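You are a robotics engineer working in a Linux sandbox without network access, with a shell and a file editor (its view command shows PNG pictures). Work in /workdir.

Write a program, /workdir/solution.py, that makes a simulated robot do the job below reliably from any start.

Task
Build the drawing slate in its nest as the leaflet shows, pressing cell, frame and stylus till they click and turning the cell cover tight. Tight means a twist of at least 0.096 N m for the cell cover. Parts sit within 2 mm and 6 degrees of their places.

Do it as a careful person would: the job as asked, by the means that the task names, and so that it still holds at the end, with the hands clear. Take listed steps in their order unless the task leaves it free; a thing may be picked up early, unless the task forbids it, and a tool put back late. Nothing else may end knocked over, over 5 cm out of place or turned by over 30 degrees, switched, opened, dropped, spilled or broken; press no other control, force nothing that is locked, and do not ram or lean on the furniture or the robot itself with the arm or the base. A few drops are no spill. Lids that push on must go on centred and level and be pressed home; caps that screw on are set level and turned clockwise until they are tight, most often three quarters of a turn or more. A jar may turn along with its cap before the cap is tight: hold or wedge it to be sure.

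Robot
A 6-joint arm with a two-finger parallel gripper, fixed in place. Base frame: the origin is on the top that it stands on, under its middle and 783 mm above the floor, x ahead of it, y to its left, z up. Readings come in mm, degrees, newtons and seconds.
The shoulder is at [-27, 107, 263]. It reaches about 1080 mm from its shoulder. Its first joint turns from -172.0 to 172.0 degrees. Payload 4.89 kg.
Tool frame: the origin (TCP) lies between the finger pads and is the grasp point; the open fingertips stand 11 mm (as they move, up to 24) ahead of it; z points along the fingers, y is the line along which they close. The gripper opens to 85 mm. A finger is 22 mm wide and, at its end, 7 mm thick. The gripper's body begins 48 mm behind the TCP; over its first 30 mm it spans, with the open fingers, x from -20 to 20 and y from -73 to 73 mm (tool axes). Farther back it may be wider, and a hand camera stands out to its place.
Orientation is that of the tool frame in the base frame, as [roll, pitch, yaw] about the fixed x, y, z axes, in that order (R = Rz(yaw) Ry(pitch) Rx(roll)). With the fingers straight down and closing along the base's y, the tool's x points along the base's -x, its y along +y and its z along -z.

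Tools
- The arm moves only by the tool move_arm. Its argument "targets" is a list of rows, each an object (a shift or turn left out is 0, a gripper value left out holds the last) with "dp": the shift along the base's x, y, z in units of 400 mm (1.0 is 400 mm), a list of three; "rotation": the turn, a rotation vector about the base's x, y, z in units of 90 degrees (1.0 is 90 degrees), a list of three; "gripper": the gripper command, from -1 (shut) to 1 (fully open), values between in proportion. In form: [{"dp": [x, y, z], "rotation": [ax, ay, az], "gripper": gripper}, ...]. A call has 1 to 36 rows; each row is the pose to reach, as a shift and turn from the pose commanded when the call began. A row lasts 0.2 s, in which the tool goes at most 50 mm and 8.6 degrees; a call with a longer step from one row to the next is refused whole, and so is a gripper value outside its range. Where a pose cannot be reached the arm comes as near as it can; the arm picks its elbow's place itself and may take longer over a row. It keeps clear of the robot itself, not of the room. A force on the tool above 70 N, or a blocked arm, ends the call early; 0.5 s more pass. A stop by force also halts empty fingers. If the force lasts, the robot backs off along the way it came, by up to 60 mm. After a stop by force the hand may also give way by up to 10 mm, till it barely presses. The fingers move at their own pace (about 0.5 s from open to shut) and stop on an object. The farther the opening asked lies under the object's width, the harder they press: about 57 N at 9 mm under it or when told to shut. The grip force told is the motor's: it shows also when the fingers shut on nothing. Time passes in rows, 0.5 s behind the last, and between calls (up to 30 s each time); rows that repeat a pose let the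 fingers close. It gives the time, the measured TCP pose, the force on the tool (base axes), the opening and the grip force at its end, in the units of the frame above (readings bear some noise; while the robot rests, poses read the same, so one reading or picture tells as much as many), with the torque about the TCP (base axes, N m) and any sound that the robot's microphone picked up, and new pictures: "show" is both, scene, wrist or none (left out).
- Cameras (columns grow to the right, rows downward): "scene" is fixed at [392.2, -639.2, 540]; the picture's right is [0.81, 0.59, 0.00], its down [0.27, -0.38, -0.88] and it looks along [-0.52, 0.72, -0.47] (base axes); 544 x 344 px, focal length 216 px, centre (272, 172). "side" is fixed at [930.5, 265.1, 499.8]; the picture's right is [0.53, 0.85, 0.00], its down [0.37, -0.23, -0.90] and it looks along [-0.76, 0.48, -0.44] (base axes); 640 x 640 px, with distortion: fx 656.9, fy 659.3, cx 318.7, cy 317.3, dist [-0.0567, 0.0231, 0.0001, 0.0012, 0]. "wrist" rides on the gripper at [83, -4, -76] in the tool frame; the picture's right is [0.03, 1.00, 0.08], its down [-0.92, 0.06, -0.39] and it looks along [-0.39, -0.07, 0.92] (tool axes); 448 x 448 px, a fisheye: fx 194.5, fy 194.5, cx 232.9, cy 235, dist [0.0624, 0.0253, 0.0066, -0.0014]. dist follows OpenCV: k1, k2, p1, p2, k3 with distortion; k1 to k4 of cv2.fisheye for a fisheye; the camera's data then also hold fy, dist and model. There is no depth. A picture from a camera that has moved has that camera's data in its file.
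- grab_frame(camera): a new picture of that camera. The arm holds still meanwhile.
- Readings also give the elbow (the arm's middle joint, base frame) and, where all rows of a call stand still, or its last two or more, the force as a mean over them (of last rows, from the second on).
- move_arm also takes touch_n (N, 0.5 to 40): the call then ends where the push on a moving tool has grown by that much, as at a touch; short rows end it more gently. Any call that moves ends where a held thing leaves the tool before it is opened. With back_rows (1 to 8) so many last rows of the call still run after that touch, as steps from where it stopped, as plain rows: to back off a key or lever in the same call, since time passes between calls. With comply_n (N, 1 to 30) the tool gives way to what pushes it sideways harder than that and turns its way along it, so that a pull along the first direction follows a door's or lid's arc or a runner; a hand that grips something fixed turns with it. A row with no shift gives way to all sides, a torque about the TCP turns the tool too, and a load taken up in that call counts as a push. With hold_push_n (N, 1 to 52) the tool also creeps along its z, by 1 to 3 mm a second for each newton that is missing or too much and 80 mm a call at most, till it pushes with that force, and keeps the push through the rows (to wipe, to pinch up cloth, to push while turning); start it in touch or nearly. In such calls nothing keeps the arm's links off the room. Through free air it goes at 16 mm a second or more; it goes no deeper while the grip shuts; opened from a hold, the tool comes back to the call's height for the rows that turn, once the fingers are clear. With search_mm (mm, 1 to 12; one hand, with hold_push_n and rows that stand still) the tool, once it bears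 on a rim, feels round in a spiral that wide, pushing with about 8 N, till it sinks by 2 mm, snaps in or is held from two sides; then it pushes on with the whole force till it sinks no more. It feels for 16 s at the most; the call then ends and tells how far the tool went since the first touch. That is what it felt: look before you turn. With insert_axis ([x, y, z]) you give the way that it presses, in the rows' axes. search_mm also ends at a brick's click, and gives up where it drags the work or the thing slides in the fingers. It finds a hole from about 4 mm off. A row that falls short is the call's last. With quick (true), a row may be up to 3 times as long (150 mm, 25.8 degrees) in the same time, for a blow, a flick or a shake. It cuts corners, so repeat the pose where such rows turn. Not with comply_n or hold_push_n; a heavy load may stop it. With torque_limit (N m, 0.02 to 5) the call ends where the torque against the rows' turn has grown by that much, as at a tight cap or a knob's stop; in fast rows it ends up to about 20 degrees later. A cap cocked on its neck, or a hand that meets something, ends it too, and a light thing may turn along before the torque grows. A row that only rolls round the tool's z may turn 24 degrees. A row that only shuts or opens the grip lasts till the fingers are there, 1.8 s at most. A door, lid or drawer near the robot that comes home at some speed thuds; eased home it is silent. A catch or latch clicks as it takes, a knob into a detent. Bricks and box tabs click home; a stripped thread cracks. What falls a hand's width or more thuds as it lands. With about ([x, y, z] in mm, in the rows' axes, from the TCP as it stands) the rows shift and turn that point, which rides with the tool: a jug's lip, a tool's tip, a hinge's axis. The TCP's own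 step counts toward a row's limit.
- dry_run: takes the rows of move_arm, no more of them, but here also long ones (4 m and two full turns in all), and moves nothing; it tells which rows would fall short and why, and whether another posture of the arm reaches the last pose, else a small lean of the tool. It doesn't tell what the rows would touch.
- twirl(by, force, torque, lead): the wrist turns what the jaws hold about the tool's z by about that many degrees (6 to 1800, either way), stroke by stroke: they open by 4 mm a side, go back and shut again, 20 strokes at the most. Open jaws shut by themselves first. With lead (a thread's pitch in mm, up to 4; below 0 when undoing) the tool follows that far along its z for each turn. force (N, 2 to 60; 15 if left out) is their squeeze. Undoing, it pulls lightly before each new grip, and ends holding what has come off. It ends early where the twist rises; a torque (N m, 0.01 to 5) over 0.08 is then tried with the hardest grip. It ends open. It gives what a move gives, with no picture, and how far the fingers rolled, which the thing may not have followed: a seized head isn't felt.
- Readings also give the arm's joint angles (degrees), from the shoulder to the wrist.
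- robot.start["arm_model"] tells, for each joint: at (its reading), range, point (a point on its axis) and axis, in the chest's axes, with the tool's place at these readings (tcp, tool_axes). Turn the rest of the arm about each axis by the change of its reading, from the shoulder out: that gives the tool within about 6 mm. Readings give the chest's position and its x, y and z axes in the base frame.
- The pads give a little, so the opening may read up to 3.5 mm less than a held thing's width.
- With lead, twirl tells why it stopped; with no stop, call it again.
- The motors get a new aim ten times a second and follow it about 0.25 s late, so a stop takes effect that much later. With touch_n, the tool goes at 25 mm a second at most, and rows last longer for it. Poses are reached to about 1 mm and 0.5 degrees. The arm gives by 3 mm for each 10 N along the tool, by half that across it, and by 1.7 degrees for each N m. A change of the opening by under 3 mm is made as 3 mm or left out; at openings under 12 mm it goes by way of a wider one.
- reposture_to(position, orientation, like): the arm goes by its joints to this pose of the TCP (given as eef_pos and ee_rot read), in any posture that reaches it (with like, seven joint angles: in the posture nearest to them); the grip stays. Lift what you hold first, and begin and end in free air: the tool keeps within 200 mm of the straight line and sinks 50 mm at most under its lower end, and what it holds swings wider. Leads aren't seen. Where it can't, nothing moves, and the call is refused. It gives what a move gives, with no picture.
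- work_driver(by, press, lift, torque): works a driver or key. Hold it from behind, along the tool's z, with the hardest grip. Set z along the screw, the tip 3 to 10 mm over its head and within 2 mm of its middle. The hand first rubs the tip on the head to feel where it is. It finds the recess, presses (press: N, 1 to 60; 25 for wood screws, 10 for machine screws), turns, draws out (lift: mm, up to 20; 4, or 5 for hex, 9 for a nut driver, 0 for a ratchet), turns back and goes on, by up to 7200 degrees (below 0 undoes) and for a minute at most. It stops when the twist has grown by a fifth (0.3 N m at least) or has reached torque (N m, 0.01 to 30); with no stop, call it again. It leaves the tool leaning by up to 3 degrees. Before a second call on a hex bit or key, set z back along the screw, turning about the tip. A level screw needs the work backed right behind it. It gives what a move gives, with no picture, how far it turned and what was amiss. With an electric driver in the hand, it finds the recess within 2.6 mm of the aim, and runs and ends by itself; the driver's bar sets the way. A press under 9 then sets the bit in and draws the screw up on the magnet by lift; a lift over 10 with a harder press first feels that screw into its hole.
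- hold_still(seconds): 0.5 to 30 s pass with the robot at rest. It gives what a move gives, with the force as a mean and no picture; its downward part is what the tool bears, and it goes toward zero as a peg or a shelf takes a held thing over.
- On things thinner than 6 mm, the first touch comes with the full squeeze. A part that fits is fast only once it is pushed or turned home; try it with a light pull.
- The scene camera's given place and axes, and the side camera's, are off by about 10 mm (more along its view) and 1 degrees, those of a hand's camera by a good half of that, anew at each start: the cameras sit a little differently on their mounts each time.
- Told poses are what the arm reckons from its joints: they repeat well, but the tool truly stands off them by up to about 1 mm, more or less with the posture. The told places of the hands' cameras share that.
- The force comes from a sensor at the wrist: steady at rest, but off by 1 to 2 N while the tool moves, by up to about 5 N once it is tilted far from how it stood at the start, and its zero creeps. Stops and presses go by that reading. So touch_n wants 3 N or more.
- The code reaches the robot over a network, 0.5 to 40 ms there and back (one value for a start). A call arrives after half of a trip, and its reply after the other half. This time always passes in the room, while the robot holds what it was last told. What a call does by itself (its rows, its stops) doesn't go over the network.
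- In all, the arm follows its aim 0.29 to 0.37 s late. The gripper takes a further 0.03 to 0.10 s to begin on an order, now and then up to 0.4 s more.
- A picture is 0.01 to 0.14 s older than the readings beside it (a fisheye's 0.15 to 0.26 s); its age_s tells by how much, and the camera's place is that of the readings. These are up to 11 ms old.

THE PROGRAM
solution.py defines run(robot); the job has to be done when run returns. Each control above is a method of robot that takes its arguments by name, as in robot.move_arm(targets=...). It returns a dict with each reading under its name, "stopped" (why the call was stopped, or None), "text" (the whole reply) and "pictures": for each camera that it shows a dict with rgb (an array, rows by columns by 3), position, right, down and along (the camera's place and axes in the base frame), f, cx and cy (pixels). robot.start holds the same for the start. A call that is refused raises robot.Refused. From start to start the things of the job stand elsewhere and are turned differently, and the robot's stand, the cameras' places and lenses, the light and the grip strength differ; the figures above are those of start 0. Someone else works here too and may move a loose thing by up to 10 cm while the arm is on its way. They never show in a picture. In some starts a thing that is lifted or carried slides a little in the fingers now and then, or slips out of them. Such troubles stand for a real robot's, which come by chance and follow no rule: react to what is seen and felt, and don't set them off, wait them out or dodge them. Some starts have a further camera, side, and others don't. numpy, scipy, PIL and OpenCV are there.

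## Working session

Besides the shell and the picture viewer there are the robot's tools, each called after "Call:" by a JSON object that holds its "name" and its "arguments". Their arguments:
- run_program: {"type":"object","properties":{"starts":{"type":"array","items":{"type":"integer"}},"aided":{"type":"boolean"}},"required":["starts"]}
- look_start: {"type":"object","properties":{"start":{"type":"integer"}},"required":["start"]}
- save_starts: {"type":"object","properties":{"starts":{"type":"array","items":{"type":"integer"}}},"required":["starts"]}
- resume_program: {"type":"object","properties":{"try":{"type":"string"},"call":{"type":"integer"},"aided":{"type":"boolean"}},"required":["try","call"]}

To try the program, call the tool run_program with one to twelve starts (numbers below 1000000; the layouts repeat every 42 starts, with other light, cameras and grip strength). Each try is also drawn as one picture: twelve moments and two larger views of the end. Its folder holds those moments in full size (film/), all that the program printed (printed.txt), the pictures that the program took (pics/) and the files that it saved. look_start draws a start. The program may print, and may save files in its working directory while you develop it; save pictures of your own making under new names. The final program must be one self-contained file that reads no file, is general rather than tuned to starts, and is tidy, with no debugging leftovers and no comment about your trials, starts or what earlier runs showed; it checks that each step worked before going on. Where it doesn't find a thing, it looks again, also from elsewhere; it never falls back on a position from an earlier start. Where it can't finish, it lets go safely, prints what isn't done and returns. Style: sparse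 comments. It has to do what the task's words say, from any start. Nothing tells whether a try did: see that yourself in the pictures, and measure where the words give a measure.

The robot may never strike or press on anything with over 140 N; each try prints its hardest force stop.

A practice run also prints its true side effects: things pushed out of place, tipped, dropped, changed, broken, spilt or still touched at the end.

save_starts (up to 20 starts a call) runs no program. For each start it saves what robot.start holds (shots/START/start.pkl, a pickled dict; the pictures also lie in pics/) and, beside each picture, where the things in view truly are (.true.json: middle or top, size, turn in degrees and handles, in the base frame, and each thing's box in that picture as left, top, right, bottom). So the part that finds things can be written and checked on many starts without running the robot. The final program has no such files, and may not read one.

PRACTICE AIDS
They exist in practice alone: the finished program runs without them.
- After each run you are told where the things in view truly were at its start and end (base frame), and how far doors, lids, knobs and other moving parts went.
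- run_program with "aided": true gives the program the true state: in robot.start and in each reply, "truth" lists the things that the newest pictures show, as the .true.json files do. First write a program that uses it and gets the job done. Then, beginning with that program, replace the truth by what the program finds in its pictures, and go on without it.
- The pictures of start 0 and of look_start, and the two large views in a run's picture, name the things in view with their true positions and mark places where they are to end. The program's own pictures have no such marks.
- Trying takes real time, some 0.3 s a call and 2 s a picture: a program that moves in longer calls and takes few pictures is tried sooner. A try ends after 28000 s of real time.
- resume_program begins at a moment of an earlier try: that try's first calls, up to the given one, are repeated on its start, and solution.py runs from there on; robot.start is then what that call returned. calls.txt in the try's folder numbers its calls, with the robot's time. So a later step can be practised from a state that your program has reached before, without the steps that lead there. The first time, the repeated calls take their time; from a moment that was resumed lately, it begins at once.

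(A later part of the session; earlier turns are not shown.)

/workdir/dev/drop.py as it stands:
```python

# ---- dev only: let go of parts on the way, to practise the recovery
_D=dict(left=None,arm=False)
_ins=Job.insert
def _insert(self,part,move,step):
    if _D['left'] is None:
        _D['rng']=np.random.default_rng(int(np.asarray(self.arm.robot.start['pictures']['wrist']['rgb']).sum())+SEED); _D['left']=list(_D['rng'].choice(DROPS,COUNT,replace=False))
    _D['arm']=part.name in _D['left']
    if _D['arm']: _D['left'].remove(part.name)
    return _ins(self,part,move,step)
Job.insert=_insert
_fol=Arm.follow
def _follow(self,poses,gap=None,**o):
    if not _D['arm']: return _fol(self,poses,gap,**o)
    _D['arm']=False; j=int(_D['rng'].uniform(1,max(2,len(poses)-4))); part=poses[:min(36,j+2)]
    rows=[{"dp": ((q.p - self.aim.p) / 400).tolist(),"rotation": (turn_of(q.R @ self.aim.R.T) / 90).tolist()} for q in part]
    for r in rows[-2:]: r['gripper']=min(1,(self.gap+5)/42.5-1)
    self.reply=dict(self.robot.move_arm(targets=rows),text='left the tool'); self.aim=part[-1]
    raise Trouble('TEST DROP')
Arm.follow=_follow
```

Call:
{"name": "run_program", "arguments": {"starts": [43,45,46,48,49,50], "aided": true}}

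```text
start 43: the program ran to its end; ended at 691 s after 414 calls; force stops 0; side effects: none; picture: runs/037_start43/film.png
truly, at the start (base frame, mm): round magnet middle [331.0, 836.0, 6.0], turned -132.0 degrees; round magnet middle [293.0, 744.0, 6.0], turned -123.0 degrees; slate circuit board middle [128.0, 551.0, 6.0], turned 83.0 degrees; erase key middle [246.0, 796.0, -3.0], turned -107.0 degrees; lock slider middle [228.0, 608.0, -2.0], turned -64.0 degrees; screen panel middle [110.0, 448.0, 6.0], turned -112.0 degrees; coin cell middle [259.0, 651.0, 5.0], turned 67.0 degrees; slate frame middle [50.0, 557.0, 7.0], turned -110.0 degrees; cell cover middle [353.0, 747.0, -3.0], turned 25.0 degrees; stylus middle [277.0, 500.0, -6.0], turned 49.0 degrees; front shell middle [-176.0, 604.0, 1.0], turned 79.0 degrees; battery middle [-159.0, 647.0, 0.0], turned -99.0 degrees; toy handle number two middle [-171.0, 648.0, -3.0], turned -99.0 degrees; slate parts board middle [82.0, 497.0, -1.0], turned 78.0 degrees
truly, at the end (base frame, mm): round magnet middle [148.0, 761.0, 3.0], turned 138.0 degrees; round magnet middle [139.0, 721.0, 3.0], turned -139.0 degrees; slate circuit board middle [158.0, 806.0, 7.0], turned 77.0 degrees; erase key middle [216.0, 799.0, 4.0], turned -122.0 degrees; lock slider middle [185.0, 764.0, 8.0], turned -103.0 degrees; screen panel middle [110.0, 448.0, 6.0], turned -112.0 degrees; coin cell middle [144.0, 809.0, 8.0], turned 16.0 degrees; slate frame middle [50.0, 557.0, 7.0], turned -110.0 degrees; cell cover middle [353.0, 747.0, -3.0], turned 25.0 degrees; stylus middle [277.0, 500.0, -6.0], turned 49.0 degrees; slate back middle [147.0, 758.0, 4.0], turned 77.0 degrees; small parts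 board middle [303.0, 769.0, -3.0], turned 71.0 degrees; slate leaflet middle [216.0, 1079.0, 129.0], turned 77.0 degrees; slate parts board middle [82.0, 497.0, -1.0], turned 78.0 degrees; battery middle [-113.0, 973.0, 0.0], turned -108.0 degrees; front shell middle [-135.0, 933.0, 1.0], turned 70.0 degrees
Stopped: the key was not found. Not done: key, screen, frame, cover, stylus.
troubles 2

start 45: the program ran to its end; ended at 1134 s after 658 calls; force stops 0; side effects: none; picture: runs/037_start45/film.png
truly, at the start (base frame, mm): round magnet middle [777.0, -63.0, 14.0], turned 24.0 degrees; round magnet middle [948.0, 52.0, 14.0], turned 41.0 degrees; slate circuit board middle [622.0, -76.0, 15.0], turned -144.0 degrees; erase key middle [983.0, 69.0, 11.0], turned -82.0 degrees; lock slider middle [661.0, 24.0, 8.0], turned -137.0 degrees; screen panel middle [522.0, -133.0, 15.0], turned -167.0 degrees; coin cell middle [859.0, -6.0, 13.0], turned 14.0 degrees; slate frame middle [499.0, -13.0, 19.0], turned -71.0 degrees; cell cover middle [958.0, -7.0, 6.0], turned -149.0 degrees; stylus middle [712.0, -140.0, 3.0], turned 62.0 degrees; toy handle number two middle [443.0, 246.0, 6.0], turned -145.0 degrees; battery middle [449.0, 237.0, 9.0], turned -145.0 degrees; foam tray middle [318.0, 566.0, 23.0], turned -146.0 degrees; front shell middle [407.0, 220.0, 9.0], turned 33.0 degrees; front shell middle [671.0, 421.0, 9.0], turned 24.0 degrees; foam tray middle [101.0, 418.0, 23.0], turned -148.0 degrees
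truly, at the end (base frame, mm): round magnet middle [748.0, 97.0, 12.0], turned 115.0 degrees; round magnet middle [712.0, 75.0, 12.0], turned 77.0 degrees; slate circuit board middle [787.0, 120.0, 16.0], turned 31.0 degrees; erase key middle [796.0, 105.0, 21.0], turned -107.0 degrees; lock slider middle [775.0, 72.0, 17.0], turned -149.0 degrees; screen panel middle [730.0, 86.0, 17.0], turned -149.0 degrees; coin cell middle [779.0, 132.0, 17.0], turned 41.0 degrees; slate frame middle [744.0, 95.0, 22.0], turned 31.0 degrees; cell cover middle [779.0, 133.0, 27.0], turned -155.0 degrees; stylus middle [712.0, 115.0, 27.0], turned 31.0 degrees; slate back middle [744.0, 95.0, 13.0], turned 31.0 degrees; small parts board middle [880.0, 10.0, 6.0], turned 33.0 degrees; slate parts board middle [548.0, -79.0, 8.0], turned 27.0 degrees; slate leaflet middle [1016.0, 278.0, 131.0], turned 30.0 degrees; battery middle [449.0, 237.0, 9.0], turned -145.0 degrees; toy handle number two middle [443.0, 246.0, 6.0], turned -145.0 degrees
troubles 6

start 46: the program ran to its end; ended at 653 s after 352 calls; force stops 0; side effects: none; picture: runs/037_start46/film.png
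truly, at the start (base frame, mm): round magnet middle [927.0, 32.0, 14.0], turned -176.0 degrees; round magnet middle [823.0, 24.0, 14.0], turned -158.0 degrees; slate circuit board middle [624.0, 126.0, 14.0], turned -161.0 degrees; erase key middle [808.0, 72.0, 5.0], turned 172.0 degrees; lock slider middle [694.0, 135.0, 7.0], turned -126.0 degrees; screen panel middle [517.0, 86.0, 14.0], turned -149.0 degrees; coin cell middle [725.0, 12.0, 13.0], turned 18.0 degrees; slate frame middle [538.0, 212.0, 13.0], turned 136.0 degrees; cell cover middle [961.0, -22.0, 5.0], turned 165.0 degrees; stylus middle [572.0, -54.0, 2.0], turned 0.0 degrees; front shell middle [545.0, 420.0, 8.0], turned 8.0 degrees; battery middle [591.0, 418.0, 8.0], turned -170.0 degrees; toy handle number two middle [589.0, 429.0, 4.0], turned -170.0 degrees; slate parts board middle [545.0, 136.0, 7.0], turned 20.0 degrees
truly, at the end (base frame, mm): round magnet middle [800.0, 164.0, 11.0], turned -112.0 degrees; round magnet middle [757.0, 160.0, 11.0], turned -110.0 degrees; slate circuit board middle [844.0, 163.0, 20.0], turned 7.0 degrees; erase key middle [808.0, 72.0, 5.0], turned 172.0 degrees; lock slider middle [694.0, 135.0, 7.0], turned -126.0 degrees; screen panel middle [517.0, 86.0, 14.0], turned -149.0 degrees; coin cell middle [725.0, 12.0, 13.0], turned 18.0 degrees; slate frame middle [538.0, 212.0, 13.0], turned 136.0 degrees; cell cover middle [961.0, -22.0, 5.0], turned 165.0 degrees; stylus middle [572.0, -54.0, 2.0], turned 0.0 degrees; slate back middle [796.0, 163.0, 12.0], turned 6.0 degrees; small parts board middle [850.0, 28.0, 5.0], turned 7.0 degrees; slate leaflet middle [1103.0, 204.0, 127.0], turned 1.0 degrees; slate parts board middle [545.0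, 136.0, 7.0], turned 20.0 degrees; battery middle [914.0, 480.0, 8.0], turned -179.0 degrees; front shell middle [870.0, 488.0, 8.0], turned -1.0 degrees
Stopped: the board would not go in: something is in the way beside the board. Not done: board, cell, slider, key, screen, frame, cover, stylus.
troubles 14

start 48: the program ran to its end; ended at 391 s after 221 calls; force stops 0; side effects: none; picture: runs/037_start48/film.png
truly, at the start (base frame, mm): round magnet middle [658.0, 43.0, 9.0], turned -147.0 degrees; round magnet middle [741.0, 100.0, 9.0], turned -157.0 degrees; slate circuit board middle [548.0, 12.0, 9.0], turned 39.0 degrees; erase key middle [799.0, 125.0, 5.0], turned -133.0 degrees; lock slider middle [683.0, 130.0, 2.0], turned 75.0 degrees; screen panel middle [477.0, -61.0, 9.0], turned 25.0 degrees; coin cell middle [819.0, 163.0, 8.0], turned -165.0 degrees; slate frame middle [453.0, 81.0, 8.0], turned -39.0 degrees; cell cover middle [771.0, 58.0, 0.0], turned -72.0 degrees; stylus middle [498.0, -159.0, 3.0], turned 87.0 degrees; front shell middle [493.0, 505.0, 4.0], turned 37.0 degrees; battery middle [533.0, 526.0, 4.0], turned -141.0 degrees; toy handle number three middle [526.0, 535.0, 0.0], turned -141.0 degrees; battery middle [317.0, 277.0, 4.0], turned -132.0 degrees; toy handle number two middle [308.0, 285.0, 0.0], turned -132.0 degrees; battery lead middle [277.0, 286.0, 11.0]
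truly, at the end (base frame, mm): round magnet middle [608.0, 178.0, 6.0], turned 126.0 degrees; round magnet middle [707.0, 117.0, 0.0], turned -143.0 degrees; slate circuit board middle [548.0, 12.0, 9.0], turned 39.0 degrees; erase key middle [799.0, 125.0, 6.0], turned -133.0 degrees; lock slider middle [683.0, 130.0, 2.0], turned 75.0 degrees; screen panel middle [477.0, -61.0, 9.0], turned 25.0 degrees; coin cell middle [819.0, 163.0, 8.0], turned -165.0 degrees; slate frame middle [453.0, 81.0, 8.0], turned -39.0 degrees; cell cover middle [771.0, 58.0, 0.0], turned -72.0 degrees; stylus middle [498.0, -159.0, 3.0], turned 87.0 degrees; slate back middle [635.0, 204.0, 7.0], turned 44.0 degrees; small parts board middle [758.0, 118.0, 0.0], turned 38.0 degrees; slate parts board middle [482.0, -11.0, 2.0], turned 48.0 degrees; slate leaflet middle [858.0, 430.0, 127.0], turned 47.0 degrees; battery middle [317.0, 277.0, 4.0], turned -132.0 degrees; toy handle number two middle [308.0, 285.0, 0.0], turned -132.0 degrees
Stopped: the magnet was not found. Not done: magnet, board, cell, slider, key, screen, frame, cover, stylus.
troubles 1

start 49: the program ran to its end; ended at 818 s after 491 calls; force stops 0; side effects: none; picture: runs/037_start49/film.png
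truly, at the start (base frame, mm): round magnet middle [599.0, -423.0, 7.0], turned -36.0 degrees; round magnet middle [673.0, -486.0, 7.0], turned 155.0 degrees; slate circuit board middle [499.0, -339.0, 7.0], turned -41.0 degrees; erase key middle [524.0, -440.0, -2.0], turned -73.0 degrees; lock slider middle [642.0, -440.0, 6.0], turned 34.0 degrees; screen panel middle [405.0, -272.0, 7.0], turned 127.0 degrees; coin cell middle [745.0, -543.0, 6.0], turned -38.0 degrees; slate frame middle [587.0, -228.0, 6.0], turned 148.0 degrees; cell cover middle [644.0, -532.0, -1.0], turned 25.0 degrees; stylus middle [442.0, -124.0, 1.0], turned 166.0 degrees; battery middle [724.0, -29.0, 2.0], turned 151.0 degrees; slate parts board middle [459.0, -271.0, 1.0], turned -32.0 degrees; front shell middle [690.0, 1.0, 2.0], turned -31.0 degrees; toy handle number two middle [730.0, -19.0, -2.0], turned 151.0 degrees; battery lead middle [723.0, 11.0, 8.0]; slate back middle [727.0, -356.0, 6.0], turned -33.0 degrees
truly, at the end (base frame, mm): round magnet middle [730.0, -358.0, 4.0], turned 23.0 degrees; round magnet middle [695.0, -336.0, 4.0], turned -150.0 degrees; slate circuit board middle [769.0, -383.0, 8.0], turned -33.0 degrees; erase key middle [760.0, -397.0, 14.0], turned -92.0 degrees; lock slider middle [721.0, -394.0, 10.0], turned -33.0 degrees; screen panel middle [712.0, -347.0, 10.0], turned 147.0 degrees; coin cell middle [777.0, -371.0, 9.0], turned -150.0 degrees; slate frame middle [726.0, -297.0, 12.0], turned 11.0 degrees; cell cover middle [644.0, -532.0, -1.0], turned 25.0 degrees; stylus middle [442.0, -124.0, 1.0], turned 166.0 degrees; slate back middle [727.0, -356.0, 6.0], turned -33.0 degrees; small parts board middle [690.0, -500.0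, -2.0], turned -38.0 degrees; slate leaflet middle [1007.0, -527.0, 135.0], turned -33.0 degrees; slate parts board middle [459.0, -271.0, 1.0], turned -32.0 degrees; battery middle [1016.0, -181.0, 2.0], turned 142.0 degrees; front shell middle [987.0, -147.0, 2.0], turned -40.0 degrees
Stopped: the frame was not found. Not done: frame, cover, stylus.
troubles 3

start 50: the program ran to its end; ended at 552 s after 317 calls; force stops 0; side effects: none; picture: runs/037_start50/film.png
truly, at the start (base frame, mm): round magnet middle [441.0, -489.0, 8.0], turned -16.0 degrees; round magnet middle [517.0, -557.0, 8.0], turned 144.0 degrees; slate circuit board middle [397.0, -364.0, 9.0], turned -48.0 degrees; erase key middle [473.0, -587.0, -1.0], turned 6.0 degrees; lock slider middle [627.0, -644.0, 7.0], turned -90.0 degrees; screen panel middle [306.0, -302.0, 8.0], turned -60.0 degrees; coin cell middle [588.0, -626.0, 7.0], turned 158.0 degrees; slate frame middle [496.0, -250.0, 6.0], turned 89.0 degrees; cell cover middle [419.0, -550.0, 0.0], turned -60.0 degrees; stylus middle [228.0, -343.0, 2.0], turned -48.0 degrees
truly, at the end (base frame, mm): round magnet middle [597.0, -445.0, 6.0], turned 63.0 degrees; round magnet middle [565.0, -417.0, 6.0], turned -156.0 degrees; slate circuit board middle [633.0, -476.0, 10.0], turned -42.0 degrees; erase key middle [473.0, -587.0, -1.0], turned 6.0 degrees; lock slider middle [627.0, -644.0, 7.0], turned -90.0 degrees; screen panel middle [306.0, -302.0, 8.0], turned -60.0 degrees; coin cell middle [595.0, -606.0, 0.0], turned 138.0 degrees; slate frame middle [496.0, -250.0, 6.0], turned 89.0 degrees; cell cover middle [419.0, -550.0, 0.0], turned -60.0 degrees; stylus middle [228.0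, -343.0, 2.0], turned -48.0 degrees; slate back middle [595.0, -442.0, 7.0], turned -42.0 degrees; small parts board middle [532.0, -573.0, -1.0], turned -43.0 degrees; slate parts board middle [365.0, -301.0, 2.0], turned -37.0 degrees; slate leaflet middle [842.0, -648.0, 126.0], turned -42.0 degrees; battery middle [643.0, -119.0, 3.0], turned 142.0 degrees; battery middle [908.0, -314.0, 3.0], turned 133.0 degrees
Stopped: the cell was not found. Not done: cell, slider, key, screen, frame, cover, stylus.
troubles 2
```

```bash
cd /workdir && cat dev/build.sh && wc -l src/* && ls dev && ls | head -50
```

```text
cd /workdir
if [ "$1" = final ]; then cat src/*.py | grep -v 'LOG(' > solution.py; else cat src/*.py dev/hook.py > solution.py; fi
if [ "$1" = drop ]; then echo "DROPS='$2'.split(',');COUNT=$3;SEED=${4:-0}" >> solution.py; cat dev/drop.py >> solution.py; fi
python -c "import ast;ast.parse(open('solution.py').read())" && wc -l solution.py
  224 src/a_core.py
  151 src/b1_fit.py
  172 src/b2_parts.py
  127 src/b3_spot.py
  173 src/c_arm.py
  231 src/d1_bench.py
  444 src/d2_job.py
 1522 total
at.py
ba0.py
base0.py
build.sh
cal.pkl
calls.py
cam0.py
drop.py
e.py
ed.py
evalcheck.py
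evalspot.py
exp1.py
exp2.py
geo.py
hook.py
leaf.pkl
leaf.py
leaf2.py
lg.sh
lib.py
mkcal.py
mont.py
ov.py
show.py
slides.py
sum.py
survey.py
t.py
t2.py
trk.py
x0.npy
dev
pics
runs
shots
solution.py
src
start0
v
```

```bash
cd /workdir && cat src/d1_bench.py
```

```text
# ---------------------------------------------------------------- the bench and where things are on it

def box_distance(points, half):
    """Signed distance from a box about the origin."""
    beyond = abs(points) - half
    return np.linalg.norm(np.maximum(beyond, 0), axis=-1) + np.minimum(beyond.max(-1), 0)


@dataclass(eq=False)
class Sighting:
    part: Part
    pose: Pose
    views: list = None

    def distance(self, points, axes=3):
        half = self.part.size / 2
        return box_distance((self.pose.inv()(points) - half * UP)[..., :axes], half[:axes]).min()

    @property
    def outline(self):
        return self.pose(self.part.shape.edges[::3, 0])

    def bareness(self, view):
        """The share of its top's place where the blue back, the green board or a dark hole shows instead."""
        spots = np.vstack([circle(20) * size / 20 for size in (0.3, 0.55, 0.7)])
        red, green, blue = view.sample(view.project(self.pose(np.c_[spots, np.ones(len(spots))] * self.part.size))).T
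        return np.mean((np.maximum(green, blue) > 1.15 * red + 3) | (red < 120 * bool(self.part.colour)))


class Bench:
    """Finds the nest, the leaflet and the loose parts with the hand camera."""

    def __init__(self, arm):
        self.arm = arm
        self.leads, self.seated, self.posts, self.surveys = {}, [], [], 0
        self.slate = self.find_nest()
        arm.room, arm.exits = self.room_unseen, self.exits
        views = self.study_nest()
        self.parts = make_parts(self.scale)
        self.survey(views)

    @property
    def level(self):
        return self.slate.p[2] + 60

    def find_nest(self):
        arm = self.arm
        ahead = arm.bearing(arm.pose.p)
        for bearing in np.clip(ahead + np.array([0, 40, -40, 80, -80]), -165, 165):
            over = arm.shoulder * [1, 1, 0] + turn([0, 0, bearing]) @ [560, arm.offset, 330]
            with suppress(Trouble):
                arm.travel(Pose(over, down(bearing) @ turn([0, -15, 0])), 330)
                slate = spot_nest(arm.look())
                if slate:
                    return slate
        raise Trouble("the nest was not found")

    def room_unseen(self, points):
        """Distance from all the space beyond the nest's far end, where the leaflet stands."""
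        x, y, z = self.slate.inv()(points).T
        return np.max([95 - x, (0.5 * z - 110 - y) * 0.89, z - 285], 0)

    def exits(self, point):
        """Places to back away to from the leaflet."""
        x, y, z = self.slate.inv()(point)
        return list(self.slate([(min(x, -50), y, z), (-100, -140, z), (x - 40, min(y, -190), z)]))

    def study_nest(self):
        arm = self.arm

        def view(x, y, height, yaw):
            R = down(self.slate.yaw + yaw)
            pose = Pose(self.slate([x, y, height]) - R @ arm.eye * [1, 1, 0], R)
            arm.travel(pose.shifted(min(0, arm.clearance(pose, 85)) * self.slate.R[:, 0]), self.level + 10, 85)
            return arm.look()
        views = [view(-40, -10, 120, 0)]
        arm.balance, self.slate = white_balance(views[0]), spot_nest(views[0]) or self.slate
        views += [view(0, 30, 60, -90), view(-60, 0, 60, 0), view(0, -30, 60, 90)]
        self.slate, k, _ = calibrate(views, self.slate)
        arm.travel(Pose(self.slate([-18 * k, 26 * k, 46]), down(self.slate.yaw)), self.level, 0)
        if not arm.feel(42, 1.8):
            raise Trouble("the slate's back was not felt where it was seen")
        arm.push(3)
        rise = arm.tip - FLOOR * k - self.slate.p[2]
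        self.slate, arm.mount.p = self.slate.shifted(rise * UP), arm.mount.p + rise * views[0].told.R[2]
        views += [view(-28, 78, 42, -70), view(-45, 0, 42, 0), view(-28, -78, 42, 70)]
        self.slate, self.scale, match = calibrate(views, self.slate, level_known=True)
        if match < 0.3:
            raise Trouble("the slate's back was not made out")
        return views

    def look_at(self, point, height, above=1.0, yaws=range(-165, 166, 15)):
        """A picture with the camera above a point (1) or with the fingers above it (0), as nearly as the room allows."""
        arm, options = self.arm, []
        bearing = arm.bearing(point)
        out, side, _ = turn([0, 0, bearing]).T
        for yaw, lean, short in itertools.product(yaws, (0, 10, 20, 30), (0, 25, -40, 60, -100, 120)):
            R = turn(-lean * side) @ down(bearing + yaw)
            over = point - short * out - R @ (above * arm.eye + (1 - above) * 30 * UP)
            pose = Pose([*over[:2], self.slate.p[2] + height], R)
            options.append((lean / 3 + abs(short) / 3 + np.linalg.norm(turn_of(R @ arm.aim.R.T)) / 60 + arm.strain(pose, 85), pose))
        for cost, pose in sorted(options, key=lambda option: option[0])[:60:12]:
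            if cost < np.inf:
                with suppress(Trouble):
                    arm.travel(pose, self.level, 85)
                    return arm.look()
        raise Trouble("a place could not be looked at")

    def survey(self, nest_views=()):
        """Looks the bench over and notes where each part may be; each round looks from other places."""
        step = np.array([-45, 35, 0]) * (0, 1, -1)[self.surveys % 3]
        self.surveys += 1
        views = []
        for place in ((-10, 30), (-190, 30), (-350, 20), (-330, -140), (-130, -150), (20, -160), (170, -180)):
            with suppress(Trouble):
                views.append(self.look_at(self.slate([*place, 0] + step), 115))
        if nest_views:
            corner, _ = search([*nest_views, *views], LEAFLET, [self.slate @ spun(a, (118, -85, -8)) for a in range(-8, 9, 2)], 30, 2)
            self.to_leaflet = (corner @ Pose(R=turn([-28, 0, 0]))).inv()
            self.arm.room = lambda points: box_distance(self.to_leaflet(points) - [230, 2, 160], [230, 5, 165])
        for name, part in self.parts.items():
            hits = [(score - np.linalg.norm((pose.p - view.pose.p)[:2]) / 2500, pose) for view in views if self.wanted(name)
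                    for score, pose in spot(view, part, self.slate.p[2], self.free)]
            self.leads[name] = []
            for _, pose in sorted(hits, key=lambda hit: -hit[0]):
                if all(np.linalg.norm(pose.p - lead.pose.p) > 25 for lead in self.leads[name]):
                    self.leads[name].append(Sighting(part, pose))
            del self.leads[name][5:]

    def wanted(self, name):
        return (2 if name == "magnet" else 1) - sum(seen.part.name == name for seen in self.seated)

    def others(self, seen):
        """The other loose parts, each where it most likely lies."""
        return [lead for name, leads in self.leads.items() for lead in leads[name == seen.part.name:self.wanted(name)]]

    def free(self, part, eye, points):
        """Where a loose part may be seen: not in the leaflet's drawings, on the belt, or in what only looks like it."""
        a, b = self.to_leaflet(eye), self.to_leaflet(points)
        crossing = a + (b - a) * a[1] / (a[1] - b[..., 1:2] + 1e-9)
        free = (a[1] * b[..., 1] > 0) | (crossing[..., 0] < 0) | (crossing[..., 2] < 0)
        for seen in self.seated:
            if seen.part.name == part.name:
                free &= np.linalg.norm((points - seen.pose.p)[..., :2], axis=-1) > 14
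        eye, points = self.slate.inv()(eye), self.slate.inv()(points)
        for z in (-8, 2) if part.name in ("key", "frame") else ():
            ground = eye + (points - eye) * (z - eye[2]) / (points[..., 2:] - eye[2])
            beyond = (abs(ground[..., :2]) - self.parts["frame"].size[:2] / 2).max(-1)
            free &= (beyond < 0) | (beyond > 23)
        return free & (points[..., 1] < 150 + part.size[0] / 2) & (points[..., 1] > -290)

    def inspect(self, part, near):
        """Looks closely for a part about a point and measures it."""
        height = 45 + part.size[0] / 4
        for _ in range(2):
            top = self.look_at(near, height)
            hits = []
            for level in (near[2], *(self.slate.p[2] + np.array([6, -7]))):
                hits += [(score - np.linalg.norm((pose.p - near)[:2]) / 300, pose)
                         for score, pose in spot(top, part, level, self.free) if score > part.fair]
            if part.name == "magnet":
                cell = self.parts["cell"]
                crosses = [pose.p for score, pose in spot(top, cell, near[2], self.free) if score > cell.fair + 0.05]
                hits = [hit for hit in hits if all(np.linalg.norm((hit[1].p - p)[:2]) > 12 for p in crosses)]
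            if not hits:
                return None
            rough = max(hits, key=lambda hit: hit[0])[1]
            near, off = rough.p, np.linalg.norm((rough.p - near)[:2])
            if off < 25:
                break
        views = [top, self.look_at(near, height, above=0)]
        posture, pose, match = measure(views, part, rough)
        if match.min() < 0.45 and match.max() > part.sure:
            now = heading(-self.arm.pose.R[:, 0]) - self.arm.bearing(near)
            with suppress(Trouble):
                views.append(self.look_at(near, height, 0, [yaw for yaw in range(-165, 166, 15) if abs(wrap(yaw - now)) > 65]))
                posture, pose, match = measure(views, part, rough)
        LOG("inspect", part.name, self.slate.inv()(pose.p), wrap(pose.yaw - self.slate.yaw), pose.tilt, match, bool(posture.body), sight=Sighting(posture, pose, views))
        return Sighting(posture, pose, views) if np.sort(match)[-2:] @ (0.35, 0.65) > part.sure else None

    def find(self, name):
        for again in range(4):
            if again:
                self.survey()
            leads = self.leads[name]
            while leads:
                seen = self.inspect(self.parts[name], leads.pop(0).pose.p)
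                if seen:
                    leads.insert(0, seen)
                    if name in ("magnet", "cell") and self.slate.inv()(seen.pose.p)[1] < -80 and seen.pose.tilt < 3:
                        self.posts.append(seen.pose(circle(0.6 * seen.part.size[0]) @ np.eye(2, 3)))
                    return seen
        raise Missing(f"the {name} was not found")

    def trays(self, seen):
        """Points of the pale parts trays that lie round a part."""
        view, level = seen.views[0], self.slate.p[2] - 2.3
        plan = Plan(view, Pose([*seen.pose.p[:2], level]), seen.part.size[0] + 70, 0.35)
        pale = np.uint8(is_grey(plan.rgb) & (plan.rgb.min(-1) > 115) & plan.clear)
        own = cv2.convexHull(np.int32(plan.cells(view.on_level(view.project(seen.outline), level))))
        cv2.polylines(cv2.fillConvexPoly(pale, own, 0), [own], True, 0, 8)
        return plan.points[cv2.morphologyEx(pale, cv2.MORPH_OPEN, disc(3)) > 0]

    def relief(self, seen):
        """All else on the bench, as a function that tells how deep points reach into it and into a margin round it."""
        k, to_map = self.scale, (self.slate @ Pose([-560, -340, 0])).inv()
        back = self.parts["frame"].size[:2]
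        flats = [(outline * k, z * k) for outline, z in RELIEF] + [(oblong(*back + 40), -2), (oblong(*back + 10), 1.7)]
        flats = [self.slate(np.c_[outline, np.full(len(outline), z)]) for outline, z in flats] + self.posts
        for thing in self.others(seen) + self.seated:
            points = thing.part.shape.edges[:, 0]
            levels = np.round(points[:, 2])
            flats += [thing.pose(points[levels == z]) + (0 if thing.views else 6) * UP for z in np.unique(levels)]
        ground = min(-2.3, to_map(seen.outline)[:, 2].min(), to_map(seen.pose.p)[2])
        heights = np.full((1200, 1900), ground, np.float32)

        def cells(points):
            x, y, _ = np.int32(2 * to_map(points).T + 0.5)
            return np.clip(y, 0, 1199), np.clip(x, 0, 1899)
        if seen.views:
            heights[cells(self.trays(seen))] = -2.3
        for flat in sorted(map(to_map, flats), key=lambda flat: flat[:, 2].max()):
            cv2.fillConvexPoly(heights, cv2.convexHull(np.int32(np.round(2 * flat[:, :2]))), flat[:, 2].max())
        heights = np.dstack([heights, cv2.dilate(heights, disc(3))])

        def depths(points):
            slope = -2 * self.arm.room(points)[:, None] - (6, 2)
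            return np.maximum(slope, heights[cells(points)] - to_map(points)[:, 2:]).max(0)
        return depths
```

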